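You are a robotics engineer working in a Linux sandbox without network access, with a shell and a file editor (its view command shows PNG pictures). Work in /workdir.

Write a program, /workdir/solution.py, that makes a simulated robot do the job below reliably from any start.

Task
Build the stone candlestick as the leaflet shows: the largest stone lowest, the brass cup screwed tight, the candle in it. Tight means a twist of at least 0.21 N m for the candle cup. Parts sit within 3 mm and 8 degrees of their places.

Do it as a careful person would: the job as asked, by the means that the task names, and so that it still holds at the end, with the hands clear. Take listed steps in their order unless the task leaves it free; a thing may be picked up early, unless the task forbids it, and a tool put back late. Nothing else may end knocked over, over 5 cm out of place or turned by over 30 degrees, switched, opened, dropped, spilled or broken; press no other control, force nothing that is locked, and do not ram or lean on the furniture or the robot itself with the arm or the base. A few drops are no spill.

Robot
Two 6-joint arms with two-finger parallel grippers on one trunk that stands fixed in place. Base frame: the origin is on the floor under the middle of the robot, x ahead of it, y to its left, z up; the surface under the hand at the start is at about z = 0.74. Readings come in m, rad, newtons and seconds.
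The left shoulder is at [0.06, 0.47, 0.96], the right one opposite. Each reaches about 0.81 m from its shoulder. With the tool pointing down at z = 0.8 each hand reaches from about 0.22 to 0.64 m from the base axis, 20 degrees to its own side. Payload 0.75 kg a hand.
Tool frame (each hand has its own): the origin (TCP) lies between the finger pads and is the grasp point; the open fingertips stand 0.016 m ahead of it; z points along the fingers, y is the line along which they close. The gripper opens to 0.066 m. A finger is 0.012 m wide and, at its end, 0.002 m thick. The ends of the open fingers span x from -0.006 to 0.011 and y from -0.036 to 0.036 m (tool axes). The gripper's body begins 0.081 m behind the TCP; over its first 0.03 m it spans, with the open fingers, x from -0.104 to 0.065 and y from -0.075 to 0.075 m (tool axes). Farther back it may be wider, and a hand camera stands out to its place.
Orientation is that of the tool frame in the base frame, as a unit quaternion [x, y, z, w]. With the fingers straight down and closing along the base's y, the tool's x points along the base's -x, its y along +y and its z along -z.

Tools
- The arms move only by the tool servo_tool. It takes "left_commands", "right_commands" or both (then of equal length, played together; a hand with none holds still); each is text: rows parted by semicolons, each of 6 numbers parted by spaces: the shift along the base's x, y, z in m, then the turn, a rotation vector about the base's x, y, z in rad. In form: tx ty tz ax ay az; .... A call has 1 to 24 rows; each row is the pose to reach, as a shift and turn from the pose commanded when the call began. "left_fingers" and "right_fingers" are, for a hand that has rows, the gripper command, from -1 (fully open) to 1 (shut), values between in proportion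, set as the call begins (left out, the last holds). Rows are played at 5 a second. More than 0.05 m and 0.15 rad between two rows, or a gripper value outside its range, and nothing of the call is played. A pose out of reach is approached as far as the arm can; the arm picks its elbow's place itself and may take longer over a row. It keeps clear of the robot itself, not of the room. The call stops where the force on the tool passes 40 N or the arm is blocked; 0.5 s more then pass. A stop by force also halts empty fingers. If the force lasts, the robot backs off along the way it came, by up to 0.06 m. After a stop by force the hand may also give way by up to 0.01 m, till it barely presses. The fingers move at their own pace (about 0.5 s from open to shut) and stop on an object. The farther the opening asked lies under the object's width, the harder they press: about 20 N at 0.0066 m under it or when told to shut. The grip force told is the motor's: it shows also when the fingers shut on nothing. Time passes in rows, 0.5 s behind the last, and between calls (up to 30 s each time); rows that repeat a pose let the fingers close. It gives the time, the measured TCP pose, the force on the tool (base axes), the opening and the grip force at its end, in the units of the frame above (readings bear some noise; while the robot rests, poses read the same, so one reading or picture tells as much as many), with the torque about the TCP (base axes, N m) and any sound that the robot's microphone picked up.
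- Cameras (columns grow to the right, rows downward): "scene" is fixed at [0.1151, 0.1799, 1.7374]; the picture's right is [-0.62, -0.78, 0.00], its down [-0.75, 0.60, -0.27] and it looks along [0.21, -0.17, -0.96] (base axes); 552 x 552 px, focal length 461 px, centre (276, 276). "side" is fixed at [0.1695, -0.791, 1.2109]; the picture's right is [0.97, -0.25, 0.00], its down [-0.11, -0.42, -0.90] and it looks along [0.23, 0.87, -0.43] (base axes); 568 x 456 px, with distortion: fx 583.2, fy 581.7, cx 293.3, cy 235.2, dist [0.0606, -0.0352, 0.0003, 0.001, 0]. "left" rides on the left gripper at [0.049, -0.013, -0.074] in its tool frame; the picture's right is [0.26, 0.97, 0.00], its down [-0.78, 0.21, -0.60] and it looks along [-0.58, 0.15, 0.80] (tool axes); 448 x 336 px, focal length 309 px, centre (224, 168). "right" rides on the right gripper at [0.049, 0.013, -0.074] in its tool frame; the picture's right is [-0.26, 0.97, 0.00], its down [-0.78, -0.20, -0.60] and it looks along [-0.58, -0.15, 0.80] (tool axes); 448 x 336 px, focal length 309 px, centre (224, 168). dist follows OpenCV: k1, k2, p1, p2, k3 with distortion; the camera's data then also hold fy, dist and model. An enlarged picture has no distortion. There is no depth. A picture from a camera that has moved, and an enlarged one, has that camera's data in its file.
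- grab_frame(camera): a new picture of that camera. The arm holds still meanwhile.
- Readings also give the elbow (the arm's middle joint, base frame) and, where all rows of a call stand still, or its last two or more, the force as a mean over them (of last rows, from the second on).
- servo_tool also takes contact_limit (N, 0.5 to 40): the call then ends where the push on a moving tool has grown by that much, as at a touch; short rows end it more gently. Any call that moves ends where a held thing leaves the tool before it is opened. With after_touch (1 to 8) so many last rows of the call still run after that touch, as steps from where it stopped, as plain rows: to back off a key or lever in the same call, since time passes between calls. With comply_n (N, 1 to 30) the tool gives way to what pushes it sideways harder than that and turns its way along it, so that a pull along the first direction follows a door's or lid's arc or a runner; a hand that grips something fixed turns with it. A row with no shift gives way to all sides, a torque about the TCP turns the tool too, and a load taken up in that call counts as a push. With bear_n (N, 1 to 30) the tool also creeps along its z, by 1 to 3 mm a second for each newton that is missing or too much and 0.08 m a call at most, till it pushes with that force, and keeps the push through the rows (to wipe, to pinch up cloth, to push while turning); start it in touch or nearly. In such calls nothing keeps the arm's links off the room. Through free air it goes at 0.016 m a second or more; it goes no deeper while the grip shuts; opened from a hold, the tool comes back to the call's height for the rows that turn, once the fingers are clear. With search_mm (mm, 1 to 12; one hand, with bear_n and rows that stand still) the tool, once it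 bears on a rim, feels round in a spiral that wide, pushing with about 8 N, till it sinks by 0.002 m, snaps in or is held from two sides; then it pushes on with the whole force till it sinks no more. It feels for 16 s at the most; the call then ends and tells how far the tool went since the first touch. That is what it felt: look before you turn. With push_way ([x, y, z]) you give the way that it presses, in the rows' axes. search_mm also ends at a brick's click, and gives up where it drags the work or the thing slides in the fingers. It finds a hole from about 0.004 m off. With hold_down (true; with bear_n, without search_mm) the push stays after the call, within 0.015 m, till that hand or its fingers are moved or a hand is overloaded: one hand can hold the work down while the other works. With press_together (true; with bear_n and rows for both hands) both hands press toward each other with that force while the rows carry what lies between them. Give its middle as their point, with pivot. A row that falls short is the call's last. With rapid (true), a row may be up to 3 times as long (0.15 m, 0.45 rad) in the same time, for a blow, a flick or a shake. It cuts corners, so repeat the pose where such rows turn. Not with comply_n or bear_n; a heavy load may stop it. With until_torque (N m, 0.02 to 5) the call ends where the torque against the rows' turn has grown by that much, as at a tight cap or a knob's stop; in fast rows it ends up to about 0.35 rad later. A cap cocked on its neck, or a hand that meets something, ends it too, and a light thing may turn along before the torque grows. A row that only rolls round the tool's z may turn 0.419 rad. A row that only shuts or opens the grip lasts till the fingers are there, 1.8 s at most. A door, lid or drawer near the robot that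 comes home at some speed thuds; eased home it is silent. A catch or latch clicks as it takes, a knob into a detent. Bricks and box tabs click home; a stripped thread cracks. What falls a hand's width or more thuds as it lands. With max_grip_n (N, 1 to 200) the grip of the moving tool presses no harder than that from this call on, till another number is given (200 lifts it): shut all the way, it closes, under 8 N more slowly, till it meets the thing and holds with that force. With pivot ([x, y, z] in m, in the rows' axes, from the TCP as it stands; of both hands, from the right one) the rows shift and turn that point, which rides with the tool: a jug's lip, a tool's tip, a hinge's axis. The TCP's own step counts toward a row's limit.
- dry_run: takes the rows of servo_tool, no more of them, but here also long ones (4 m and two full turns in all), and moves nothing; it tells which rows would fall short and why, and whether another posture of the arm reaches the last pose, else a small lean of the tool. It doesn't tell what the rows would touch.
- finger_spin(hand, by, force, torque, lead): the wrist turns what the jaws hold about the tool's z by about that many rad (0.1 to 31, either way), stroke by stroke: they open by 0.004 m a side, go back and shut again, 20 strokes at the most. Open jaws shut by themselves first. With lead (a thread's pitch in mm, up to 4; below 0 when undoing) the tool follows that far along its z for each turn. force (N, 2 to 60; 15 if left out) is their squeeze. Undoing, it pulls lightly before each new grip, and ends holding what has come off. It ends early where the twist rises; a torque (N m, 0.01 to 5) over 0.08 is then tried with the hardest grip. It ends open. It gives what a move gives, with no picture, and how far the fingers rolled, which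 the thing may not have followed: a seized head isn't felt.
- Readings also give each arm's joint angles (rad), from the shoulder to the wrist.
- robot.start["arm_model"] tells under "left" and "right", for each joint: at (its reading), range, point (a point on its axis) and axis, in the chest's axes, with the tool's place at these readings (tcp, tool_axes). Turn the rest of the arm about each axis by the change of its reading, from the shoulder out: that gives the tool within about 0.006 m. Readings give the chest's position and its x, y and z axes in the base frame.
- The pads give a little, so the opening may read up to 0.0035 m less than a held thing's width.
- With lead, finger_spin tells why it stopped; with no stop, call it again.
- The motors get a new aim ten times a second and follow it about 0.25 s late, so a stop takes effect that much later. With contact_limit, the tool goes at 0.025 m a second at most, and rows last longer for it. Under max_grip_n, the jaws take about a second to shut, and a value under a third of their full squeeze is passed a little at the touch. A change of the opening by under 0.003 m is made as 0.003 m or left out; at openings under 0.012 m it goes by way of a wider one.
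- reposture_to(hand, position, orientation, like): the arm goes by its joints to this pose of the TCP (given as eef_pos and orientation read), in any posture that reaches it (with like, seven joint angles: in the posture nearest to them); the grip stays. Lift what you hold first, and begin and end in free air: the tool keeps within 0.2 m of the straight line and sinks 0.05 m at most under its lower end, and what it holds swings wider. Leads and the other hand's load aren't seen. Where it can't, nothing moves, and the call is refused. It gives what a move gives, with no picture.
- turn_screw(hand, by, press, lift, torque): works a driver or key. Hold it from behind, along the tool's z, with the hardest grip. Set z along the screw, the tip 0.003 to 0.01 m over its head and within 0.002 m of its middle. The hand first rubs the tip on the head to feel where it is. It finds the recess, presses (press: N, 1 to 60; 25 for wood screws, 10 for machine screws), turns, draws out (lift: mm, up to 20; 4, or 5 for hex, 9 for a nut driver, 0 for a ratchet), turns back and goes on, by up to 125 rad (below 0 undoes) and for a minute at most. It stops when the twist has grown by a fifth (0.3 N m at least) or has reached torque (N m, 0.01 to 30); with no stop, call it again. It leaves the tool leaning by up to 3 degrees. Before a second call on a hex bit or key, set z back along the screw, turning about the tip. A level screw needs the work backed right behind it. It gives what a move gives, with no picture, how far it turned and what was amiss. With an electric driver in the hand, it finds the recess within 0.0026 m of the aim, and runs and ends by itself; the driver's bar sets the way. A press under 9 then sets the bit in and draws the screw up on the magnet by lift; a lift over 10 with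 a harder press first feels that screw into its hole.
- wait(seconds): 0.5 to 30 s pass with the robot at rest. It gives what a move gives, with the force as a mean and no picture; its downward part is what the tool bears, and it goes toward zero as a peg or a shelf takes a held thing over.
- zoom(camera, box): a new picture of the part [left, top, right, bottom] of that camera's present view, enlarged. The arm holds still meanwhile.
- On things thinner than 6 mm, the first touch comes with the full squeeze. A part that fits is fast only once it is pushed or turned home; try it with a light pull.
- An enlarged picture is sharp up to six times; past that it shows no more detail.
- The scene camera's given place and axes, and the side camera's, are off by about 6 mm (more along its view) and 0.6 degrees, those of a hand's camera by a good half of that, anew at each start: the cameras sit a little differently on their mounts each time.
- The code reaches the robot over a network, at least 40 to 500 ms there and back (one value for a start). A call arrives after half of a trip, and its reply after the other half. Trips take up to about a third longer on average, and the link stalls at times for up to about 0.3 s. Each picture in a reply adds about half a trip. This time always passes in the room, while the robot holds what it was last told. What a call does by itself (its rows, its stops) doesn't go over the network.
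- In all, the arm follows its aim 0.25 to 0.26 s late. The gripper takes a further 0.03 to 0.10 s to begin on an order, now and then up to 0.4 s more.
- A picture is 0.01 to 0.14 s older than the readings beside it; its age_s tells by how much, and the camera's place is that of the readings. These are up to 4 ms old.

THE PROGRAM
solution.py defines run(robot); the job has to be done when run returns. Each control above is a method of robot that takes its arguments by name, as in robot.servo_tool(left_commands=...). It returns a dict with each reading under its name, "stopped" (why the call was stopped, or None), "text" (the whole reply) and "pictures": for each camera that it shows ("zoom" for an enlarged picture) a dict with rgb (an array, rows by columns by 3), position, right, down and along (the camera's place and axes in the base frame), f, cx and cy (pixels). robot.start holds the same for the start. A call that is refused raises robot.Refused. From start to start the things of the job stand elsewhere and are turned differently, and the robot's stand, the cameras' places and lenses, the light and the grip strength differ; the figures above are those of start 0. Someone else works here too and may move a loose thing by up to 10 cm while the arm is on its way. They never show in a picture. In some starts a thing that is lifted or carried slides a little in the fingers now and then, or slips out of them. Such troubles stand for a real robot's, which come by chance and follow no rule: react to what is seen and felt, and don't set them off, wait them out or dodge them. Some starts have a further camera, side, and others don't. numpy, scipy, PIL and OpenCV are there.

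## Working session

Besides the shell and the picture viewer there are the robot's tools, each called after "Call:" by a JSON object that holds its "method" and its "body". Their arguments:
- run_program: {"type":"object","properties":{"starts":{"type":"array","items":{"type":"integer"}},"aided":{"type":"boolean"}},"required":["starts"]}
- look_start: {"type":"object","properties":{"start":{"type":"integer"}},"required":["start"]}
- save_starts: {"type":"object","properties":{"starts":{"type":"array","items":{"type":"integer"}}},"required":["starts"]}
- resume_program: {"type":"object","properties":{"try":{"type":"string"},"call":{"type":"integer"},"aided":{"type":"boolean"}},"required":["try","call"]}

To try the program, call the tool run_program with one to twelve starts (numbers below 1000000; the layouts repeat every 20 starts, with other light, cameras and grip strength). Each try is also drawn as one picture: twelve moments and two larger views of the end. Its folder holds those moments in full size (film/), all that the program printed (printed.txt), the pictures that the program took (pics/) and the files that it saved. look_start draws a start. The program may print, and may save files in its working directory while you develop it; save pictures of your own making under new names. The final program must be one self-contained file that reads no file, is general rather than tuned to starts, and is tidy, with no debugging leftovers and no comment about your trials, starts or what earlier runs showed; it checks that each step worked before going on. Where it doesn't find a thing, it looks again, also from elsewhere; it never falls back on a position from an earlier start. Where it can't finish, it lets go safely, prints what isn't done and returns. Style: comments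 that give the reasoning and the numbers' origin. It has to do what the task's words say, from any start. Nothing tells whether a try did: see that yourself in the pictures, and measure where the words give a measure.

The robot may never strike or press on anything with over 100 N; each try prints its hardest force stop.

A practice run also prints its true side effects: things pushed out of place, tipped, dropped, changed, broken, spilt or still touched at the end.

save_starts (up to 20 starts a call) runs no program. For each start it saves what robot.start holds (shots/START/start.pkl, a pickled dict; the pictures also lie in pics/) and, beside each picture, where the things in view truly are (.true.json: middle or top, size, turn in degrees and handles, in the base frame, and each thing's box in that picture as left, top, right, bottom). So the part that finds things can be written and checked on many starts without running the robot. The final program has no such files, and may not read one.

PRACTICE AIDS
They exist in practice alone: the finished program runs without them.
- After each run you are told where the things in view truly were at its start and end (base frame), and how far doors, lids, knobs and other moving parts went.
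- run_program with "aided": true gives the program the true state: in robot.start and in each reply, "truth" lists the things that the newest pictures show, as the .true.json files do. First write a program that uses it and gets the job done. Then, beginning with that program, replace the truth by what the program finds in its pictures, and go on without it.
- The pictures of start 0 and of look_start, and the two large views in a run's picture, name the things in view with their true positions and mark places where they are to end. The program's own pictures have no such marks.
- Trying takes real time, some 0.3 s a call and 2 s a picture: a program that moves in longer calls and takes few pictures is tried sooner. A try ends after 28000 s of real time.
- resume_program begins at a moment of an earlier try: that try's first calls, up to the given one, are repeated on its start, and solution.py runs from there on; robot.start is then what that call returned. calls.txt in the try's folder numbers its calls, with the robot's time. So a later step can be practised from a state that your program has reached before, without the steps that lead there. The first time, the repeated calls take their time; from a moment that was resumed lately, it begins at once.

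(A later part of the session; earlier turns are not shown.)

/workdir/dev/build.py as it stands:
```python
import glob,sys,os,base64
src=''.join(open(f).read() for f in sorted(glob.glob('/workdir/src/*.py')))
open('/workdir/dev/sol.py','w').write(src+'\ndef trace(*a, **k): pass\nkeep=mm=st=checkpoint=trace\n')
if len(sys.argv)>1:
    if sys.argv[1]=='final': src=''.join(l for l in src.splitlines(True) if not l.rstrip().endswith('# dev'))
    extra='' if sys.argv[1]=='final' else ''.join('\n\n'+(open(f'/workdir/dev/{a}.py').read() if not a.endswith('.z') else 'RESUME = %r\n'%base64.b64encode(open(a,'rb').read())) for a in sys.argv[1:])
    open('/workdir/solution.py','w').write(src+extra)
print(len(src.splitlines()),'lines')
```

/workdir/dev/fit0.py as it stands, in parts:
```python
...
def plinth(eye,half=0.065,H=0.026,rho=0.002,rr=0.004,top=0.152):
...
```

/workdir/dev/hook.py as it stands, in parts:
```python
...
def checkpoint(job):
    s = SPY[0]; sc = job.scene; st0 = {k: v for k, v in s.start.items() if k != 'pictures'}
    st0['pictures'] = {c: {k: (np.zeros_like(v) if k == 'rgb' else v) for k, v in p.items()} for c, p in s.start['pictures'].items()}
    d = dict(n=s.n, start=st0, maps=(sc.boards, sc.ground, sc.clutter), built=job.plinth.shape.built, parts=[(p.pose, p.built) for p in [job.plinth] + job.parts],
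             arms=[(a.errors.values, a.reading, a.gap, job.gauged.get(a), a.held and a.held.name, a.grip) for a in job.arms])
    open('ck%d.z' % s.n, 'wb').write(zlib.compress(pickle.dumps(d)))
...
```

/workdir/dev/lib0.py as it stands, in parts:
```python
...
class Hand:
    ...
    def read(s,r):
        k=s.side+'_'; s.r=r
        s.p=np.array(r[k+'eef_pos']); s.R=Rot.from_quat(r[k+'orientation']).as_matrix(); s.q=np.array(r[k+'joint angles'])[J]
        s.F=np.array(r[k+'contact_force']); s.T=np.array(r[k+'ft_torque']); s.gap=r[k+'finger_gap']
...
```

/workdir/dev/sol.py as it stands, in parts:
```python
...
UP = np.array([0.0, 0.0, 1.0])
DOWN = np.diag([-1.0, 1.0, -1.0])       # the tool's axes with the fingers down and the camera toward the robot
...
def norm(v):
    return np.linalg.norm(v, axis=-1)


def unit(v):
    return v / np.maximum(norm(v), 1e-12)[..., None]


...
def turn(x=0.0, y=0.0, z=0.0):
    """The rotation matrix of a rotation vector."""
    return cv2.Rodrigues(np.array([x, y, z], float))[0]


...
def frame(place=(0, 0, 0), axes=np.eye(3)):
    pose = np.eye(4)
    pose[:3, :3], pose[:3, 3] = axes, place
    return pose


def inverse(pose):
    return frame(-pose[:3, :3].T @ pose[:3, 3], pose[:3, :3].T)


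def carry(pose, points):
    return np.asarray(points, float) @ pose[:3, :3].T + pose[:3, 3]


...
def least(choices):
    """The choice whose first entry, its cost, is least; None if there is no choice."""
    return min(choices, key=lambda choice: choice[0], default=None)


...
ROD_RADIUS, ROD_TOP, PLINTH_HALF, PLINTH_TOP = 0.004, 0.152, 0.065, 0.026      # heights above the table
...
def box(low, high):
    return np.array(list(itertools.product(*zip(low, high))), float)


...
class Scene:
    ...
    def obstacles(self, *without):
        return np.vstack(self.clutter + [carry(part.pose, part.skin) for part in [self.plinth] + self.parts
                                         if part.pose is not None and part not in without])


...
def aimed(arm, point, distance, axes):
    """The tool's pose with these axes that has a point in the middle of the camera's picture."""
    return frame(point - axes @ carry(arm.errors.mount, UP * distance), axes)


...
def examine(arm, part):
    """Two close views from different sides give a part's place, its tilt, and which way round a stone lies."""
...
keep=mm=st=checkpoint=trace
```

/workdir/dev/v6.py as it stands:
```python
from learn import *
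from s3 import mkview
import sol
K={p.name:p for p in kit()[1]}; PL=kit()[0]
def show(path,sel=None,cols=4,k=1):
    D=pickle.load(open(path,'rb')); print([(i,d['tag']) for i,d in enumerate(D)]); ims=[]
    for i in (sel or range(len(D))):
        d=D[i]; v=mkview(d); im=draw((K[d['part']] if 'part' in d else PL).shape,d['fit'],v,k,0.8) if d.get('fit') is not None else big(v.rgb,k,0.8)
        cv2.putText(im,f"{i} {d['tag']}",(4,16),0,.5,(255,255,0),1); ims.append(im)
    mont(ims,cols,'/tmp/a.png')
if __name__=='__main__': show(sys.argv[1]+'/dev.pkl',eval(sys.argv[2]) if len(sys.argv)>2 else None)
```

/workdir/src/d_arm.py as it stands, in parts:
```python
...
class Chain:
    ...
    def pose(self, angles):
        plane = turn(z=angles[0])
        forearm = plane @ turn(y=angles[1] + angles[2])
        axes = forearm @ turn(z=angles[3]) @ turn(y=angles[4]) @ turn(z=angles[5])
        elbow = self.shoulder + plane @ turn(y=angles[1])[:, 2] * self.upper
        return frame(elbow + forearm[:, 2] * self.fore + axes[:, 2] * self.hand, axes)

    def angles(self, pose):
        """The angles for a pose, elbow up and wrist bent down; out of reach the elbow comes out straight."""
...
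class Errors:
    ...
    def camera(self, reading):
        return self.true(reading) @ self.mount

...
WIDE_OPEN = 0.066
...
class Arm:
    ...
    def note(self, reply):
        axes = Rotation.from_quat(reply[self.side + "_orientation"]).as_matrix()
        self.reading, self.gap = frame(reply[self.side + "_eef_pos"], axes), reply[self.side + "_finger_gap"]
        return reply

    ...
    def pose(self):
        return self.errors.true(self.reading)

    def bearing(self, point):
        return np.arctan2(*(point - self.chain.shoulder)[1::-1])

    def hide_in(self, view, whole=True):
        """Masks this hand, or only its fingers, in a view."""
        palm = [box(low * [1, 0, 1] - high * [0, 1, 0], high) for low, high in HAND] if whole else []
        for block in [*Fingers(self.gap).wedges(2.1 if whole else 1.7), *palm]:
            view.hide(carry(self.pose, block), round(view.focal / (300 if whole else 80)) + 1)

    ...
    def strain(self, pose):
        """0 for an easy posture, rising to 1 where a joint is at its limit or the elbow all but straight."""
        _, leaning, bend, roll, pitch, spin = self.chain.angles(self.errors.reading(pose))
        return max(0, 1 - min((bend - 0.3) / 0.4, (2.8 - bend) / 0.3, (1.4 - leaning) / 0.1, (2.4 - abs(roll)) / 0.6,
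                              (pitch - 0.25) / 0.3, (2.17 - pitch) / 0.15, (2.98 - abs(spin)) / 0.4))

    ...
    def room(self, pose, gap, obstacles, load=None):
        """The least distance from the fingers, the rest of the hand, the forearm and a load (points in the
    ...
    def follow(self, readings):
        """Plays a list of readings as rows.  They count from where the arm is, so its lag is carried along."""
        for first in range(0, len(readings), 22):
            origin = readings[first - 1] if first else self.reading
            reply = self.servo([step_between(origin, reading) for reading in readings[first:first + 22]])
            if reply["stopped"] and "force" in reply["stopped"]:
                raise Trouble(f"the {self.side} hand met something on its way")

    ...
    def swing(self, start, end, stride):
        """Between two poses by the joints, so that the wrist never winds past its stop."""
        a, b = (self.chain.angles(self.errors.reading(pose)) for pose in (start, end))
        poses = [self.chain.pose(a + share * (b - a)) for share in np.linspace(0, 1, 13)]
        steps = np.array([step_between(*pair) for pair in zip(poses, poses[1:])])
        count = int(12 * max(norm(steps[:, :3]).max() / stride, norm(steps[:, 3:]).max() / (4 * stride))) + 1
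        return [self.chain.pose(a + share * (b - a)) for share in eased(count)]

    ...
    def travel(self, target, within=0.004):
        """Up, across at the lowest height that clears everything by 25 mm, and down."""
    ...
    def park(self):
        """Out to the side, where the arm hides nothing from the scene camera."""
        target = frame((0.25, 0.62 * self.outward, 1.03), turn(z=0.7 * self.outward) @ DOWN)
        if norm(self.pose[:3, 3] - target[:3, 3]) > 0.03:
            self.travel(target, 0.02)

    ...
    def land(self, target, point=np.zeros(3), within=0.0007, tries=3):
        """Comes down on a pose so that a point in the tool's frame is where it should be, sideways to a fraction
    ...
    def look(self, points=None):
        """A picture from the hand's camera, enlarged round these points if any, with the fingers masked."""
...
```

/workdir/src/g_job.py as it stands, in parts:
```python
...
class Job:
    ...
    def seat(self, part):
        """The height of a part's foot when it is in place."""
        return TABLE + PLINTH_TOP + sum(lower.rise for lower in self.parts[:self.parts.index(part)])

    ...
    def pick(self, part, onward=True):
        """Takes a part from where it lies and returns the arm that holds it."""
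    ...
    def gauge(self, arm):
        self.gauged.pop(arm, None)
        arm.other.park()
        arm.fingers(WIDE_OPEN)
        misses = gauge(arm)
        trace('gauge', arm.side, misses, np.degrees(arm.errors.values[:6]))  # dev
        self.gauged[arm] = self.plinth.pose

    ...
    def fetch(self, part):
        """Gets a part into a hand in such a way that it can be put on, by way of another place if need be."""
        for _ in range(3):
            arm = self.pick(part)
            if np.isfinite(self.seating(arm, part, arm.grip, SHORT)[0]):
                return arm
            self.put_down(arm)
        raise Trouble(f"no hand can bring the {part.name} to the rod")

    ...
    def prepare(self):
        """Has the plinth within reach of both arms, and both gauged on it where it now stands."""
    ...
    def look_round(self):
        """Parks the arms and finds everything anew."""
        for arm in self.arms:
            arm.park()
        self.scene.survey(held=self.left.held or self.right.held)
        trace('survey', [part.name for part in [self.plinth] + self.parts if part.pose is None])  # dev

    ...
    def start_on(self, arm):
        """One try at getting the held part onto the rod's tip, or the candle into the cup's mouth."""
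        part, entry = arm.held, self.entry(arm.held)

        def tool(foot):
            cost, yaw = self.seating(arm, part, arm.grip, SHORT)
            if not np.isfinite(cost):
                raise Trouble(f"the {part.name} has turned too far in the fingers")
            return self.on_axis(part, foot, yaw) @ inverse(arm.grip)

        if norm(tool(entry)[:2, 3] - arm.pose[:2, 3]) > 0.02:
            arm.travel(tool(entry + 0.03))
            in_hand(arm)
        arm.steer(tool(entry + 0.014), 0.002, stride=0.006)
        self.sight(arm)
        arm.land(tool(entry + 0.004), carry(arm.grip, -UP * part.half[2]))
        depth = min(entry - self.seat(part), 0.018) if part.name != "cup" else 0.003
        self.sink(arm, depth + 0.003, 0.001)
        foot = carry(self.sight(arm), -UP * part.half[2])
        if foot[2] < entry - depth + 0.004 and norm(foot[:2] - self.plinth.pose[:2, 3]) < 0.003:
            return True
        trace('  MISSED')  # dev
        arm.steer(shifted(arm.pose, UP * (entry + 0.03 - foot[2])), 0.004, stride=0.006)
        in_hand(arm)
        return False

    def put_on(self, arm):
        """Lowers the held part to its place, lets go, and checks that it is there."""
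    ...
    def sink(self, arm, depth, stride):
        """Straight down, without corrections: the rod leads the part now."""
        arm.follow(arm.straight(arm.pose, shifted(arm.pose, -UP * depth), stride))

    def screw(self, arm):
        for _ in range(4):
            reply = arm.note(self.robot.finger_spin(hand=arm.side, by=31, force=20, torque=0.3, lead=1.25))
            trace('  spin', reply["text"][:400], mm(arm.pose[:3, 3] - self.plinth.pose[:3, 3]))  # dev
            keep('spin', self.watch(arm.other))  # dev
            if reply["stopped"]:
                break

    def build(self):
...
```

View /tmp/a.png

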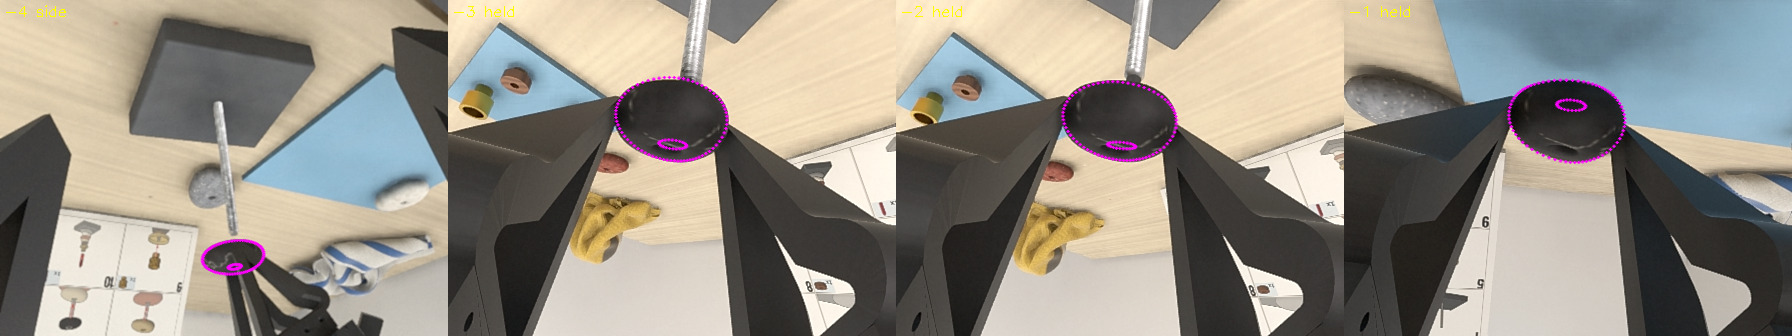

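```bash
cd /workdir && cat > dev/x7.py <<'EOF'
import os
def shot(arm, part, pose, tag, **k):
    v = arm.look(carry(pose, part.skin) * 1.0 + 0.15 * (carry(pose, part.skin) - pose[:3, 3]))
    if arm.other.held: arm.other.hide_in(v)
    keep(tag, v, part=part.name, fit=pose, **k); return v
def scan(job, part, rng):
    job.gauge(job.left); job.gauge(job.right); job.right.park()
    arm = min(job.arms, key=lambda a: norm(a.chain.shoulder - part.pose[:3, 3])); arm.other.park(); examine(arm, part); obs = job.scene.obstacles(); P = []
    for _ in range(1500):
        axes = turn(z=arm.bearing(part.pose[:3, 3]) + rng.uniform(-2.6, 2.6)) @ turn(y=-rng.uniform(-.6, .7)) @ DOWN
        p = aimed(arm, part.pose[:3, 3], rng.uniform(.17, .26), axes)
        if arm.strain(p) < .8 and p[2, 3] > .8: P.append(p)
    tr = np.array([p[:3, :3] @ arm.errors.mount[:3, 2] for p in P]); ap = 9 + norm(tr - tr.mean(0)); C = []
    while len(C) < 9 and ap.max() > 0:
        i = ap.argmax()
        if arm.room(P[i], WIDE_OPEN, obs) > .025: C.append(P[i]); ap = np.minimum(ap, norm(tr - tr[i]))
        ap[i] = 0
    for p in sorted(C, key=lambda p: arm.chain.angles(p)[5]): arm.travel(p, .02); shot(arm, part, part.pose, 'table')
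    arm = job.pick(part, onward=False); w = arm.other
    sh = arm.chain.shoulder; Q = np.r_[(sh + .46 * unit(np.r_[.38, 0, sh[2]] - sh))[:2], .99]
    def own():
        shot(arm, part, arm.pose @ arm.grip, 'own', holder=arm.pose)
        v = arm.look(carry(arm.pose @ arm.grip, UP * part.shape.mouth[1]) + box([-.007] * 3, [.007] * 3)); keep('mouth', v, part=part.name, fit=arm.pose @ arm.grip, holder=arm.pose)
    ws = [(w.strain(p) + abs(pt - .8), p) for pt in (.8, .7, .6, .5) for p in [aimed(w, Q, .3, turn(z=w.bearing(Q)) @ turn(y=-pt) @ DOWN)]]
    w.travel(least(ws)[1], .02); P = []
    for _ in range(800):
        axes = turn(*rng.uniform(-.75, .75, 2)) @ turn(z=arm.bearing(Q) + rng.uniform(-2.4, 2.4)) @ DOWN; p = frame(Q, axes)
        if arm.strain(p) < .8 and axes[:, 2] @ unit(w.errors.camera(w.reading)[:3, 3] - Q) > -.45: P.append(p)
    eye = w.errors.camera(w.reading)[:3, 3]; tr = np.array([unit(carry(inverse(p), eye)) for p in P]); ap = 9 + norm(tr - tr.mean(0)); C = []
    while len(C) < 14: i = ap.argmax(); C.append(P[i]); ap = np.minimum(ap, norm(tr - tr[i]))
    arm.travel(frame(Q, turn(z=arm.bearing(Q)) @ DOWN), .02); own()
    for p in sorted(C, key=lambda p: arm.chain.angles(p)[5]):
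        arm.follow(arm.swing(arm.pose, p, .025)); shot(w, part, arm.pose @ arm.grip, 'scan', holder=arm.pose)
    own()
def main(job):
    N = int(os.getcwd().split('start')[-1]); rng = np.random.default_rng(N); job.look_round()
    k = {4: 0, 5: 0, 3: 1, 10: 1, 16: 2, 1: 2, 7: 3, 19: 3, 12: 4, 6: 4}.get(N % 20)
    if k is not None: return scan(job, job.parts[k], rng)
    cup, candle = job.parts[-2:]; job.prepare()
    for p in job.parts[:-2]: p.built = True
    job.plinth.shape.built = PLINTH_TOP
    job.put_on(job.fetch(cup)); checkpoint(job); job.seat = lambda p: cup.pose[2, 3] - .017 + (.014 if p is candle else 0)
    job.put_on(job.fetch(candle)); job.left.park(); job.right.park()
EOF
python3 - <<'EOF'
p='/workdir/src/g_job.py'; s=open(p).read()
s=s.replace('''        arm.land(tool(entry + 0.004), carry(arm.grip, -UP * part.half[2]))
        depth = min(entry - self.seat(part), 0.018) if part.name != "cup" else 0.003
        self.sink(arm, depth + 0.003, 0.001)
''','''        arm.land(tool(entry + 0.004), carry(arm.grip, -UP * part.half[2]))
        depth = min(entry - self.seat(part), 0.018) if part.name != "cup" else 0.003
        self.sink(arm, depth + 0.005, 0.001)
''')
s=s.replace("            if reply[\"stopped\"]:\n                break\n","            if reply[\"stopped\"] or 'twist' in reply['text'] and 0:\n                break\n")
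s=s.replace("for _ in range(4):\n            reply = arm.note(self.robot.finger_spin","for _ in range(3):\n            reply = arm.note(self.robot.finger_spin")
s=s.replace("reply[\"text\"][:400]","reply[\"text\"], reply['stopped'], list(reply)")
open(p,'w').write(s)
EOF
python3 dev/build.py hook x7
```

```text
1518 lines
```

Call:
{"method": "run_program", "body": {"starts": [4,5,3,10,16,1,7,19,12,6,8,18]}}

```text
start 4: the program ran to its end; ended at 284 s after 166 calls; force stops 0; side effects: cairn grey is still touched; picture: runs/018_start4/film.png
truly, at the start (base frame, m): slate plinth middle [0.465, -0.063, 0.816], turned -89.0 degrees; drilled stone middle [0.455, 0.1, 0.76], turned 43.0 degrees; drilled stone middle [0.42, 0.309, 0.759], turned 12.0 degrees; drilled stone middle [0.339, -0.177, 0.75], turned 163.0 degrees; drilled stone middle [0.32, 0.122, 0.757], turned -95.0 degrees; drilled stone middle [0.394, 0.178, 0.757], turned -10.0 degrees; wooden collar middle [0.364, -0.278, 0.761], turned 94.0 degrees; drip dish middle [0.449, -0.278, 0.76], turned 94.0 degrees; candle middle [0.459, -0.362, 0.798], turned 94.0 degrees; candle cup middle [0.369, -0.368, 0.765], turned 94.0 degrees; stone board middle [0.399, 0.212, 0.744], turned -71.0 degrees; fittings board middle [0.411, -0.32, 0.752], turned -86.0 degrees; leaflet middle [0.742, -0.097, 0.873], turned -86.0 degrees
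truly, at the end (base frame, m): slate plinth middle [0.465, -0.063, 0.816], turned -89.0 degrees; drilled stone middle [0.308, 0.087, 0.988], turned 162.0 degrees; drilled stone middle [0.42, 0.309, 0.759], turned 12.0 degrees; drilled stone middle [0.339, -0.177, 0.75], turned 163.0 degrees; drilled stone middle [0.32, 0.122, 0.757], turned -95.0 degrees; drilled stone middle [0.472, 0.224, 0.757], turned -18.0 degrees; wooden collar middle [0.364, -0.278, 0.761], turned 94.0 degrees; drip dish middle [0.449, -0.278, 0.76], turned 94.0 degrees; candle middle [0.459, -0.362, 0.798], turned 94.0 degrees; candle cup middle [0.369, -0.368, 0.765], turned 94.0 degrees; stone board middle [0.399, 0.212, 0.744], turned -71.0 degrees; fittings board middle [0.411, -0.32, 0.752], turned -86.0 degrees
done 166 414

start 5: the program ran to its end; ended at 277 s after 169 calls; force stops 0; side effects: cairn grey is still touched; picture: runs/018_start5/film.png
truly, at the start (base frame, m): slate plinth middle [0.456, -0.006, 0.816], turned -53.0 degrees; drilled stone middle [0.489, 0.214, 0.752], turned -103.0 degrees; drilled stone middle [0.317, 0.441, 0.759], turned 57.0 degrees; drilled stone middle [0.337, 0.22, 0.758], turned 161.0 degrees; drilled stone middle [0.284, 0.001, 0.749], turned 102.0 degrees; drilled stone middle [0.384, 0.289, 0.757], turned -121.0 degrees; wooden collar middle [0.323, -0.167, 0.761], turned 84.0 degrees; drip dish middle [0.407, -0.181, 0.76], turned 84.0 degrees; candle middle [0.404, -0.266, 0.798], turned 84.0 degrees; candle cup middle [0.36, -0.237, 0.765], turned -25.0 degrees; fittings board middle [0.363, -0.217, 0.752], turned -96.0 degrees; stone board middle [0.345, 0.325, 0.744], turned -99.0 degrees; leaflet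 middle [0.719, 0.085, 0.873], turned -84.0 degrees
truly, at the end (base frame, m): slate plinth middle [0.456, -0.006, 0.816], turned -53.0 degrees; drilled stone middle [0.314, 0.089, 0.985], turned -170.0 degrees; drilled stone middle [0.317, 0.441, 0.759], turned 57.0 degrees; drilled stone middle [0.337, 0.22, 0.758], turned 161.0 degrees; drilled stone middle [0.284, 0.001, 0.749], turned 102.0 degrees; drilled stone middle [0.384, 0.289, 0.757], turned -121.0 degrees; wooden collar middle [0.323, -0.167, 0.761], turned 84.0 degrees; drip dish middle [0.407, -0.181, 0.76], turned 84.0 degrees; candle middle [0.404, -0.266, 0.798], turned 84.0 degrees; candle cup middle [0.36, -0.237, 0.765], turned -25.0 degrees; stone board middle [0.345, 0.325, 0.744], turned -99.0 degrees; fittings board middle [0.363, -0.217, 0.752], turned -96.0 degrees; leaflet middle [0.719, 0.085, 0.873], turned -84.0 degrees
done 169 423

start 3: the program ran to its end; ended at 251 s after 161 calls; force stops 0; side effects: cairn white is still touched; picture: runs/018_start3/film.png
truly, at the start (base frame, m): slate plinth middle [0.476, -0.011, 0.816], turned 1.0 degrees; drilled stone middle [0.477, 0.128, 0.76], turned 108.0 degrees; drilled stone middle [0.363, 0.384, 0.757], turned 95.0 degrees; drilled stone middle [0.534, 0.228, 0.758], turned 14.0 degrees; drilled stone middle [0.333, 0.039, 0.749], turned 50.0 degrees; drilled stone middle [0.455, 0.259, 0.757], turned -16.0 degrees; wooden collar middle [0.38, -0.222, 0.761], turned 88.0 degrees; drip dish middle [0.465, -0.231, 0.76], turned 88.0 degrees; candle middle [0.466, -0.316, 0.798], turned 88.0 degrees; candle cup middle [0.37, -0.273, 0.765], turned -114.0 degrees; stone board middle [0.443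, 0.249, 0.744], turned -88.0 degrees; fittings board middle [0.423, -0.269, 0.752], turned -92.0 degrees
truly, at the end (base frame, m): slate plinth middle [0.476, -0.011, 0.816], turned 1.0 degrees; drilled stone middle [0.477, 0.128, 0.76], turned 108.0 degrees; drilled stone middle [0.313, 0.092, 0.975], turned -6.0 degrees; drilled stone middle [0.534, 0.228, 0.758], turned 14.0 degrees; drilled stone middle [0.333, 0.039, 0.749], turned 50.0 degrees; drilled stone middle [0.455, 0.259, 0.757], turned -16.0 degrees; wooden collar middle [0.38, -0.222, 0.761], turned 88.0 degrees; drip dish middle [0.465, -0.231, 0.76], turned 88.0 degrees; candle middle [0.466, -0.316, 0.798], turned 88.0 degrees; candle cup middle [0.37, -0.273, 0.765], turned -114.0 degrees; stone board middle [0.443, 0.249, 0.744], turned -88.0 degrees; fittings board middle [0.423, -0.269, 0.752], turned -92.0 degrees
done 161 398

start 10: the program ran to its end; ended at 255 s after 156 calls; force stops 0; side effects: cairn white is still touched; picture: runs/018_start10/film.png
truly, at the start (base frame, m): slate plinth middle [0.447, -0.103, 0.816], turned -128.0 degrees; drilled stone middle [0.428, 0.07, 0.757], turned 122.0 degrees; drilled stone middle [0.413, 0.329, 0.759], turned 98.0 degrees; drilled stone middle [0.293, -0.123, 0.75], turned 168.0 degrees; drilled stone middle [0.294, -0.048, 0.749], turned -24.0 degrees; drilled stone middle [0.33, 0.179, 0.757], turned 77.0 degrees; wooden collar middle [0.325, -0.278, 0.761], turned 86.0 degrees; drip dish middle [0.409, -0.289, 0.76], turned 86.0 degrees; candle middle [0.409, -0.374, 0.798], turned 86.0 degrees; candle cup middle [0.319, -0.368, 0.765], turned 86.0 degrees; fittings board middle [0.367, -0.326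, 0.752], turned -94.0 degrees; stone board middle [0.335, 0.224, 0.744], turned -103.0 degrees; leaflet middle [0.716, -0.066, 0.873], turned -107.0 degrees
truly, at the end (base frame, m): slate plinth middle [0.447, -0.103, 0.816], turned -128.0 degrees; drilled stone middle [0.428, 0.07, 0.757], turned 122.0 degrees; drilled stone middle [0.329, 0.104, 0.967], turned -4.0 degrees; drilled stone middle [0.293, -0.123, 0.75], turned 168.0 degrees; drilled stone middle [0.294, -0.048, 0.749], turned -24.0 degrees; drilled stone middle [0.33, 0.179, 0.757], turned 77.0 degrees; wooden collar middle [0.325, -0.278, 0.761], turned 86.0 degrees; drip dish middle [0.409, -0.289, 0.76], turned 86.0 degrees; candle middle [0.409, -0.374, 0.798], turned 86.0 degrees; candle cup middle [0.319, -0.368, 0.765], turned 86.0 degrees; stone board middle [0.335, 0.224, 0.744], turned -103.0 degrees; fittings board middle [0.367, -0.326, 0.752], turned -94.0 degrees; leaflet middle [0.716, -0.066, 0.873], turned -107.0 degrees
done 156 387

start 16: the program ran to its end; ended at 147 s after 83 calls; force stops 0; side effects: none; picture: runs/018_start16/film.png
truly, at the start (base frame, m): slate plinth middle [0.526, 0.001, 0.816], turned 43.0 degrees; drilled stone middle [0.44, 0.168, 0.76], turned -25.0 degrees; drilled stone middle [0.389, 0.377, 0.759], turned 45.0 degrees; drilled stone middle [0.301, 0.144, 0.758], turned -95.0 degrees; drilled stone middle [0.344, 0.058, 0.749], turned -61.0 degrees; drilled stone middle [0.416, 0.266, 0.757], turned 8.0 degrees; wooden collar middle [0.361, -0.229, 0.761], turned 98.0 degrees; drip dish middle [0.446, -0.222, 0.76], turned 98.0 degrees; candle middle [0.463, -0.305, 0.798], turned 98.0 degrees; candle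 cup middle [0.374, -0.319, 0.765], turned 98.0 degrees; stone board middle [0.366, 0.272, 0.744], turned -96.0 degrees; fittings board middle [0.412, -0.267, 0.752], turned -82.0 degrees
truly, at the end (base frame, m): slate plinth middle [0.526, 0.001, 0.816], turned 43.0 degrees; drilled stone middle [0.44, 0.168, 0.76], turned -25.0 degrees; drilled stone middle [0.389, 0.377, 0.759], turned 45.0 degrees; drilled stone middle [0.301, 0.144, 0.758], turned -95.0 degrees; drilled stone middle [0.344, 0.058, 0.749], turned -61.0 degrees; drilled stone middle [0.416, 0.266, 0.757], turned 8.0 degrees; wooden collar middle [0.361, -0.229, 0.761], turned 98.0 degrees; drip dish middle [0.446, -0.222, 0.76], turned 98.0 degrees; candle middle [0.463, -0.305, 0.798], turned 98.0 degrees; candle cup middle [0.374, -0.319, 0.765], turned 98.0 degrees; stone board middle [0.366, 0.272, 0.744], turned -96.0 degrees
<run_path>.Trouble: the left hand did not get where it was sent

start 1: the program ran to its end; ended at 241 s after 161 calls; force stops 0; side effects: cairn red is still touched; picture: runs/018_start1/film.png
truly, at the start (base frame, m): slate plinth middle [0.55, 0.09, 0.816], turned -79.0 degrees; drilled stone middle [0.39, -0.004, 0.752], turned 131.0 degrees; drilled stone middle [0.5, 0.432, 0.759], turned 2.0 degrees; drilled stone middle [0.354, 0.101, 0.75], turned -111.0 degrees; drilled stone middle [0.43, 0.525, 0.749], turned 2.0 degrees; drilled stone middle [0.487, 0.351, 0.757], turned -136.0 degrees; wooden collar middle [0.412, -0.144, 0.761], turned 95.0 degrees; drip dish middle [0.497, -0.142, 0.76], turned 95.0 degrees; candle middle [0.51, -0.226, 0.798], turned 95.0 degrees; candle cup middle [0.421, -0.234, 0.765], turned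 95.0 degrees; fittings board middle [0.461, -0.185, 0.752], turned -85.0 degrees; stone board middle [0.463, 0.34, 0.744], turned -81.0 degrees
truly, at the end (base frame, m): slate plinth middle [0.55, 0.09, 0.816], turned -79.0 degrees; drilled stone middle [0.39, -0.004, 0.752], turned 131.0 degrees; drilled stone middle [0.5, 0.432, 0.759], turned 2.0 degrees; drilled stone middle [0.315, 0.087, 0.979], turned 163.0 degrees; drilled stone middle [0.43, 0.525, 0.749], turned 2.0 degrees; drilled stone middle [0.487, 0.351, 0.757], turned -136.0 degrees; wooden collar middle [0.412, -0.144, 0.761], turned 95.0 degrees; drip dish middle [0.497, -0.142, 0.76], turned 95.0 degrees; candle middle [0.51, -0.226, 0.798], turned 95.0 degrees; candle cup middle [0.421, -0.234, 0.765], turned 95.0 degrees; stone board middle [0.463, 0.34, 0.744], turned -81.0 degrees; fittings board middle [0.461, -0.185, 0.752], turned -85.0 degrees
done 161 371

start 7: the program ran to its end; ended at 273 s after 158 calls; force stops 0; side effects: cairn beige is still touched; picture: runs/018_start7/film.png
truly, at the start (base frame, m): slate plinth middle [0.571, 0.064, 0.816], turned -156.0 degrees; drilled stone middle [0.51, 0.229, 0.758], turned -179.0 degrees; drilled stone middle [0.493, 0.51, 0.755], turned -9.0 degrees; drilled stone middle [0.346, 0.117, 0.75], turned -127.0 degrees; drilled stone middle [0.397, 0.349, 0.757], turned 82.0 degrees; drilled stone middle [0.467, 0.393, 0.757], turned -5.0 degrees; wooden collar middle [0.411, -0.121, 0.761], turned 87.0 degrees; drip dish middle [0.496, -0.13, 0.76], turned 87.0 degrees; candle middle [0.497, -0.215, 0.798], turned 87.0 degrees; candle cup middle [0.435, -0.174, 0.765], turned -93.0 degrees; stone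 board middle [0.46, 0.365, 0.744], turned -90.0 degrees; fittings board middle [0.454, -0.168, 0.752], turned -93.0 degrees
truly, at the end (base frame, m): slate plinth middle [0.571, 0.064, 0.816], turned -156.0 degrees; drilled stone middle [0.51, 0.229, 0.758], turned -179.0 degrees; drilled stone middle [0.493, 0.51, 0.755], turned -9.0 degrees; drilled stone middle [0.346, 0.117, 0.75], turned -127.0 degrees; drilled stone middle [0.33, 0.079, 0.966], turned -15.0 degrees; drilled stone middle [0.467, 0.393, 0.757], turned -5.0 degrees; wooden collar middle [0.411, -0.121, 0.761], turned 87.0 degrees; drip dish middle [0.496, -0.13, 0.76], turned 87.0 degrees; candle middle [0.497, -0.215, 0.798], turned 87.0 degrees; candle cup middle [0.435, -0.174, 0.765], turned -93.0 degrees; fittings board middle [0.454, -0.168, 0.752], turned -93.0 degrees; stone board middle [0.46, 0.365, 0.744], turned -90.0 degrees
done 158 401

start 19: the program ran to its end; ended at 244 s after 161 calls; force stops 0; side effects: none; picture: runs/018_start19/film.png
truly, at the start (base frame, m): slate plinth middle [0.506, -0.116, 0.816], turned 57.0 degrees; drilled stone middle [0.327, -0.103, 0.752], turned -45.0 degrees; drilled stone middle [0.353, 0.308, 0.759], turned -23.0 degrees; drilled stone middle [0.347, 0.002, 0.75], turned -175.0 degrees; drilled stone middle [0.484, 0.033, 0.749], turned -19.0 degrees; drilled stone middle [0.414, 0.226, 0.757], turned 81.0 degrees; wooden collar middle [0.352, -0.271, 0.761], turned 94.0 degrees; drip dish middle [0.437, -0.27, 0.76], turned 94.0 degrees; candle middle [0.448, -0.354, 0.798], turned 94.0 degrees; candle cup middle [0.378, -0.323, 0.765], turned -50.0 degrees; fittings board middle [0.4, -0.313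, 0.752], turned -86.0 degrees; stone board middle [0.41, 0.215, 0.744], turned -90.0 degrees
truly, at the end (base frame, m): slate plinth middle [0.506, -0.116, 0.816], turned 57.0 degrees; drilled stone middle [0.327, -0.103, 0.752], turned -45.0 degrees; drilled stone middle [0.353, 0.308, 0.759], turned -23.0 degrees; drilled stone middle [0.347, 0.002, 0.75], turned -175.0 degrees; drilled stone middle [0.489, 0.045, 0.749], turned -26.0 degrees; drilled stone middle [0.414, 0.226, 0.757], turned 81.0 degrees; wooden collar middle [0.352, -0.271, 0.761], turned 94.0 degrees; drip dish middle [0.437, -0.27, 0.76], turned 94.0 degrees; candle middle [0.448, -0.354, 0.798], turned 94.0 degrees; candle cup middle [0.378, -0.323, 0.765], turned -50.0 degrees; stone board middle [0.41, 0.215, 0.744], turned -90.0 degrees; fittings board middle [0.4, -0.313, 0.752], turned -86.0 degrees
done 161 342

start 12: the program ran to its end; ended at 272 s after 163 calls; force stops 0; side effects: cairn black is still touched; picture: runs/018_start12/film.png
truly, at the start (base frame, m): slate plinth middle [0.447, -0.111, 0.816], turned -99.0 degrees; drilled stone middle [0.522, 0.084, 0.757], turned -79.0 degrees; drilled stone middle [0.427, 0.281, 0.759], turned -1.0 degrees; drilled stone middle [0.298, 0.305, 0.758], turned -28.0 degrees; drilled stone middle [0.412, 0.402, 0.749], turned -39.0 degrees; drilled stone middle [0.353, 0.196, 0.757], turned -91.0 degrees; wooden collar middle [0.375, -0.269, 0.761], turned 83.0 degrees; drip dish middle [0.459, -0.283, 0.76], turned 83.0 degrees; candle middle [0.454, -0.368, 0.798], turned 83.0 degrees; candle cup middle [0.377, -0.346, 0.765], turned -147.0 degrees; fittings board middle [0.415, -0.318, 0.752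], turned -97.0 degrees; stone board middle [0.385, 0.191, 0.744], turned -84.0 degrees
truly, at the end (base frame, m): slate plinth middle [0.447, -0.111, 0.816], turned -99.0 degrees; drilled stone middle [0.522, 0.084, 0.757], turned -79.0 degrees; drilled stone middle [0.427, 0.281, 0.759], turned -1.0 degrees; drilled stone middle [0.298, 0.305, 0.758], turned -28.0 degrees; drilled stone middle [0.412, 0.402, 0.749], turned -39.0 degrees; drilled stone middle [0.312, 0.09, 0.978], turned 170.0 degrees; wooden collar middle [0.375, -0.269, 0.761], turned 83.0 degrees; drip dish middle [0.459, -0.283, 0.76], turned 83.0 degrees; candle middle [0.454, -0.368, 0.798], turned 83.0 degrees; candle cup middle [0.377, -0.346, 0.765], turned -147.0 degrees; stone board middle [0.385, 0.191, 0.744], turned -84.0 degrees; fittings board middle [0.415, -0.318, 0.752], turned -97.0 degrees; leaflet middle [0.719, -0.017, 0.873], turned -78.0 degrees
done 163 420

start 6: the program ran to its end; ended at 262 s after 158 calls; force stops 0; side effects: cairn black is still touched; picture: runs/018_start6/film.png
truly, at the start (base frame, m): slate plinth middle [0.526, -0.085, 0.816], turned -151.0 degrees; drilled stone middle [0.536, 0.078, 0.752], turned -144.0 degrees; drilled stone middle [0.424, 0.312, 0.759], turned -1.0 degrees; drilled stone middle [0.362, -0.07, 0.75], turned 42.0 degrees; drilled stone middle [0.278, 0.212, 0.757], turned 103.0 degrees; drilled stone middle [0.432, 0.226, 0.757], turned 20.0 degrees; wooden collar middle [0.374, -0.286, 0.761], turned 88.0 degrees; drip dish middle [0.459, -0.294, 0.76], turned 88.0 degrees; candle middle [0.461, -0.379, 0.798], turned 88.0 degrees; candle cup middle [0.359, -0.352, 0.765], turned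 -121.0 degrees; stone board middle [0.382, 0.221, 0.744], turned -84.0 degrees; fittings board middle [0.417, -0.332, 0.752], turned -92.0 degrees
truly, at the end (base frame, m): slate plinth middle [0.526, -0.085, 0.816], turned -151.0 degrees; drilled stone middle [0.536, 0.078, 0.752], turned -144.0 degrees; drilled stone middle [0.424, 0.312, 0.759], turned -1.0 degrees; drilled stone middle [0.362, -0.07, 0.75], turned 42.0 degrees; drilled stone middle [0.278, 0.212, 0.757], turned 103.0 degrees; drilled stone middle [0.316, 0.087, 0.995], turned 169.0 degrees; wooden collar middle [0.374, -0.286, 0.761], turned 88.0 degrees; drip dish middle [0.459, -0.294, 0.76], turned 88.0 degrees; candle middle [0.461, -0.379, 0.798], turned 88.0 degrees; candle cup middle [0.359, -0.352, 0.765], turned -121.0 degrees; stone board middle [0.382, 0.221, 0.744], turned -84.0 degrees; fittings board middle [0.417, -0.332, 0.752], turned -92.0 degrees
done 158 395

start 8: the program ran to its end; ended at 410 s after 227 calls; force stops 0; side effects: cairn candle is still touched; picture: runs/018_start8/film.png
truly, at the start (base frame, m): slate plinth middle [0.464, -0.079, 0.816], turned 35.0 degrees; drilled stone middle [0.316, 0.087, 0.758], turned -168.0 degrees; drilled stone middle [0.398, 0.351, 0.759], turned 179.0 degrees; drilled stone middle [0.509, 0.13, 0.758], turned 144.0 degrees; drilled stone middle [0.305, 0.353, 0.757], turned -78.0 degrees; drilled stone middle [0.407, 0.194, 0.757], turned 6.0 degrees; wooden collar middle [0.365, -0.277, 0.761], turned 91.0 degrees; drip dish middle [0.45, -0.281, 0.76], turned 91.0 degrees; candle middle [0.457, -0.366, 0.798], turned 91.0 degrees; candle cup middle [0.355, -0.355, 0.765], turned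 -131.0 degrees; fittings board middle [0.411, -0.321, 0.752], turned -89.0 degrees; stone board middle [0.392, 0.23, 0.744], turned -86.0 degrees
truly, at the end (base frame, m): slate plinth middle [0.389, -0.031, 0.816], turned 37.0 degrees; drilled stone middle [0.316, 0.087, 0.758], turned -168.0 degrees; drilled stone middle [0.398, 0.351, 0.759], turned 179.0 degrees; drilled stone middle [0.509, 0.13, 0.758], turned 144.0 degrees; drilled stone middle [0.305, 0.353, 0.757], turned -78.0 degrees; drilled stone middle [0.407, 0.194, 0.757], turned 6.0 degrees; wooden collar middle [0.36, -0.276, 0.761], turned 89.0 degrees; drip dish middle [0.445, -0.283, 0.76], turned 89.0 degrees; candle middle [0.39, -0.03, 0.994], turned 121.0 degrees; candle cup middle [0.389, -0.031, 0.905], turned 19.0 degrees; stone board middle [0.392, 0.23, 0.744], turned -86.0 degrees; leaflet middle [0.718, -0.043, 0.873], turned -90.0 degrees; fittings board middle [0.404, -0.322, 0.752], turned -91.0 degrees
184 MISSED
197 MISSED
211 MISSED
224 MISSED
<run_path>.Trouble: the candle does not go on

start 18: the program ran to its end; ended at 403 s after 235 calls; force stops 0; side effects: cairn candle is still touched; picture: runs/018_start18/film.png
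truly, at the start (base frame, m): slate plinth middle [0.449, -0.091, 0.816], turned -127.0 degrees; drilled stone middle [0.543, 0.138, 0.76], turned -10.0 degrees; drilled stone middle [0.392, 0.353, 0.757], turned -82.0 degrees; drilled stone middle [0.541, 0.268, 0.758], turned -22.0 degrees; drilled stone middle [0.325, 0.328, 0.757], turned 102.0 degrees; drilled stone middle [0.402, 0.265, 0.757], turned 126.0 degrees; wooden collar middle [0.361, -0.27, 0.761], turned 92.0 degrees; drip dish middle [0.446, -0.273, 0.76], turned 92.0 degrees; candle middle [0.453, -0.358, 0.798], turned 92.0 degrees; candle cup middle [0.382, -0.325, 0.765], turned 110.0 degrees; fittings board middle [0.407, -0.314, 0.752], turned -88.0 degrees; stone board middle [0.447, 0.224, 0.744], turned -81.0 degrees; leaflet middle [0.773, -0.091, 0.873], turned -89.0 degrees
truly, at the end (base frame, m): slate plinth middle [0.367, -0.044, 0.816], turned -122.0 degrees; drilled stone middle [0.543, 0.138, 0.76], turned -10.0 degrees; drilled stone middle [0.392, 0.353, 0.757], turned -82.0 degrees; drilled stone middle [0.541, 0.268, 0.758], turned -22.0 degrees; drilled stone middle [0.325, 0.328, 0.757], turned 102.0 degrees; drilled stone middle [0.402, 0.265, 0.757], turned 126.0 degrees; wooden collar middle [0.355, -0.269, 0.761], turned 90.0 degrees; drip dish middle [0.439, -0.275, 0.76], turned 89.0 degrees; candle middle [0.367, -0.043, 0.993], turned 121.0 degrees; candle cup middle [0.367, -0.044, 0.905], turned -25.0 degrees; fittings board middle [0.399, -0.315, 0.752], turned -91.0 degrees; stone board middle [0.447, 0.224, 0.744], turned -81.0 degrees; leaflet middle [0.773, -0.091, 0.873], turned -89.0 degrees
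184 MISSED
200 MISSED
215 MISSED
231 MISSED
<run_path>.Trouble: the candle does not go on
```

```bash
cd /workdir; grep -v "^  " runs/018_start8/trace.txt | sed -n '/take cup/,$p' | cut -c1-900 | head -60; grep spin runs/018_start18/trace.txt | cut -c1-420; python3 dev/v6.py runs/018_start8 "[0]" | cut -c1-700
```

```text
113  take cup right cost 0.28 slant 0.0
118   near [0.94 0.9 0.86] [0. -0. -0.2] mm [-0.1 0.2 0. ] deg
119    land [1.6 -0.5 0.4]
120    land [-0.7 1. 0.1]
121    land [0.1 -0.6 -0.7]
123   near [0.94 0.9 0.85 0.88] [0. 0. -0.1] mm [0.1 0.1 -0. ] deg
123   waist in tool [-0.6 0.6 9. ]
125   in hand 0.91 [-0. -0.3 0.5] mm [-0.6 0.1 0. ] deg gap 27.9
128   in hand 0.92 [0.2 0.1 -0.3] mm [0.5 -0.2 -0. ] deg gap 27.9
132   in hand 0.87 [0.1 -0. 0.2] mm [0.1 -0.6 -0. ] deg gap 27.9
134   in hand 0.87 [-0.1 0. 0.1] mm [0.2 0.2 0. ] deg gap 27.9
135   watch 0.96 [0.6 -0.3 0.6] mm [-0.1 -0. 0.1] deg
135   sight [0.87 0.88] [0.1 0. 0.1] mm [0. -0.1 -0. ] deg foot [-0.4 0.5 13.6] lean 0.1
136    land [-1.3 1.2 -2.4]
137    land [-0.4 0.6 -0.3]
139   in hand 0.89 [0.1 0.1 -0.3] mm [-0.1 0.1 0. ] deg gap 27.9
140   watch 0.95 [0.7 -0.4 0.5] mm [-0.1 -0. 0.1] deg
140   sight [0.89 0.85] [0. -0. 0.3] mm [0.1 -0. -0. ] deg foot [-0.8 0.7 -1.7] lean 0.4
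141   [stopped: the arm has no room for the strokes]
141   spin time_s: 280.6
left_eef_pos: [0.1741, 0.196, 1.0103]
left_orientation: [0.422, 0.873, -0.14, 0.198]
left_contact_force: [0.4, -0.6, 0.1]
left_ft_torque: [-0.04, -0.01, -0.03]
left_finger_gap: 0.0657
left_gripper_force: 0.1
left_joint angles: [1.229, -0.492, 0.0, 2.285, -0.101, 0.866, 0.374]
left_elbow: [0.0298, 0.554, 1.253]
right_eef_pos: [0.3898, -0.0354, 0.9241]
right_orientation: [0.83, 0.557, -0.022, 0.012]
right_contact_force: [-1.7, -1.3, 0.3]
right_ft_torque: [0.01, 0.05, 0.03]
right_finger_gap: 0.0275
right_gripper_force: 18.2
right_joint angles: [0.925, 0.792, 0.0, 0.792, -0.009, 1.606, 2.882]
right_elbow: [0.214, -0.2658, 1.1279]
chest position: [0.0001, 0.0001, 0.9599]
chest axes: [[1.0, 0.0, 0.0], [0.0, 1.0, 0.0], [0.0, 0.0, 1.0]]
fingers rolled: 4.276
strokes: 6
stopped: the arm has no room for the strokes the arm has no room for the strokes ['stopped', 'text', 'time_s', 'left_eef_pos', 'left_orientation', 'left_contact_force', 'left_ft_torque', 'left_finger_gap', 'left_gripper_force', 'left_joint angles', 'left_elbow', 'right_eef_pos', 'right_orientation', 'right_contact_force', 'right_ft_torque', 'right_finger_gap', 'right_gripper_force', 'right_joint angles', 'right_elbow', 'chest position', 'chest axes', 'fingers rolled', 'strokes', 'pictures'] [0.1 -2.3 183.3]
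142   watch 0.95 [0.6 -0. 0.8] mm [-0.1 -0.1 0.2] deg
145   watch 0.94 [0.6 -0.1 0.8] mm [-0.1 -0.1 0.2] deg
145   in place 0.59 0.57 [0.2 0.2 -0.3] mm [8. 7.1 -0. ] deg
154   examine candle [0.81 0.7 ] [-0.2 -1.2 -6.2] mm [0.1 0. 0. ] deg
154  take candle right cost 0.14 slant 9.0
160   near [0.81 0.76 0.83] [0.5 -2.7 6.2] mm [0.1 0.1 0. ] deg
161    land [0.4 1.1 0.9]
163   near [0.8 0.75 0.83 0.8 ] [0.4 0.2 -0.4] mm [0.1 -0.2 -0.1] deg
163   waist in tool [2.7 -1.3 9.6]
165   in hand 0.71 [-0.4 -0.6 1.8] mm [0. -5.3 -0.2] deg gap 19.1
168   in hand 0.9 [0.1 0.2 -1. ] mm [-0.4 4.8 -0. ] deg gap 19.1
172   in hand 0.95 [-0. -0. -0.1] mm [-0. 0.1 0. ] deg gap 19.1
177   in hand 0.92 [0.1 0.1 -0.2] mm [-0.1 0.1 -0. ] deg gap 19.1
178   watch 0.98 [0.7 -0.3 0.7] mm [-0. -0. 0.1] deg
178   sight [0.91 0.86] [0.5 0.6 -1.2] mm [-0.3 0.3 0. ] deg foot [0.1 1.5 32.9] lean 1.0
179    land [0.5 2.4 2.7]
180    land [-0.7 0.1 1.9]
183   in hand 0.66 [-1.3 -1.4 2.7] mm [4.2 -4.3 -0. ] deg gap 19.1
184   watch 0.99 [0.7 -0.3 0.8] mm [-0. -0. 0.1] deg
142   spin time_s: 263.9
[(0, 'rod'), (1, 'exam'), (2, 'exam'), (3, 'near'), (4, 'near'), (5, 'held'), (6, 'held'), (7, 'held'), (8, 'held'), (9, 'side'), (10, 'held'), (11, 'side'), (12, 'spin'), (13, 'placed'), (14, 'exam'), (15, 'exam'), (16, 'near'), (17, 'near'), (18, 'held'), (19, 'held'), (20, 'held'), (21, 'held'), (22, 'side'), (23, 'held'), (24, 'side'), (25, 'held'), (26, 'held'), (27, 'side'), (28, 'held'), (29, 'side'), (30, 'held'), (31, 'held'), (32, 'side'), (33, 'held'), (34, 'side'), (35, 'held'), (36, 'held'), (37, 'side'), (38, 'held'), (39, 'side'), (40, 'held')]
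```

```bash
cd /workdir && sed -n '/142   spin/,/in place/p' runs/018_start18/trace.txt | grep -v "^left\|^chest" | cut -c1-200; sed -n '/take candle/,$p' runs/018_start18/trace.txt | head -24 | cut -c1-160; python3 dev/v6.py runs/018_start8 "[10,11,12,13,21,22,23,24]" >/dev/null
```

```text
142   spin time_s: 263.9
right_eef_pos: [0.3671, -0.0477, 0.9277]
right_orientation: [0.759, 0.65, -0.019, -0.016]
right_contact_force: [3.9, 4.3, 2.2]
right_ft_torque: [-0.14, 0.19, 0.05]
right_finger_gap: 0.0275
right_gripper_force: 19.7
right_joint angles: [0.927, 0.654, 0.0, 1.031, 0.04, 1.484, 2.648]
right_elbow: [0.198, -0.2859, 1.1619]
fingers rolled: 2.88
strokes: 5
stopped: the arm has no room for the strokes the arm has no room for the strokes ['stopped', 'text', 'time_s', 'left_eef_pos', 'left_orientation', 'left_contact_force', 'left_ft_torque', 'left_finger_
143   watch 0.95 [-0.3 -0.5 -0.3] mm [-0.1 0. 0.1] deg
146   watch 0.95 [-0.3 -0.5 -0.2] mm [-0.1 0. 0.1] deg
146   in place 0.53 0.51 [0.4 0.1 -1.2] mm [1.9 1.2 -1.2] deg
154  take candle right cost 0.12 slant 9.0
160   near [0.79 0.66 0.85] [1.3 -1.4 0.9] mm [-0.1 -0. 0. ] deg
161    land [-0.8 1.3 -0.1]
162    land [-0.3 0.3 0.3]
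164   near [0.81 0.77 0.84 0.77] [-0.7 -1.7 5. ] mm [-0. 0. 0.] deg
164   waist in tool [3.2 -1.7 4.2]
166   in hand 0.55 [1.2 0.4 -1.7] mm [-2.8 4.1 0. ] deg gap 19.4
169   in hand 0.95 [-0.6 -0.4 1.8] mm [2.6 -4.9 0.1] deg gap 19.4
174   in hand 0.95 [-0.9 -1.3 -1.4] mm [0.6 0.3 -0. ] deg gap 19.4
176   in hand 0.95 [-0.1 -0.1 0. ] mm [-0. 0. 0.] deg gap 19.4
177   watch 0.99 [-0.1 -0.7 -0.4] mm [-0. 0. 0.1] deg
177   sight [0.94 0.93] [0.6 0.6 -1.1] mm [-0.3 0.3 0. ] deg foot [0.1 0.4 37.3] lean 0.4
178    land [0.3 2.8 2. ]
179    land [0.2 1.3 1.3]
180    land [0.6 0.3 0.9]
183   in hand 0.82 [2.1 2.2 0.2] mm [-15.3 12.1 0. ] deg gap 19.4
184   watch 0.99 [-0. -0.7 -0.4] mm [-0. 0.1 0.1] deg
184   sight [0.86 0.84] [-0.9 -0.5 4.3] mm [-0.2 0.3 -0. ] deg foot [-4.8 -5.7 30.7] lean 16.7
184   MISSED
189   in hand 0.94 [-1.1 -1.4 1.8] mm [7.9 -6. -0. ] deg gap 19.4
192   in hand 0.91 [-0.2 -0.2 0.2] mm [0.1 -0.1 -0. ] deg gap 19.4
193   watch 0.99 [-0.2 -0.7 -0.5] mm [-0. 0. 0.1] deg
193   sight [0.9 0.87] [0.9 0.9 -0.8] mm [-0.4 0.4 0. ] deg foot [0.2 0.2 36.9] lean 0.0
194    land [-1. 1.3 7. ]
```

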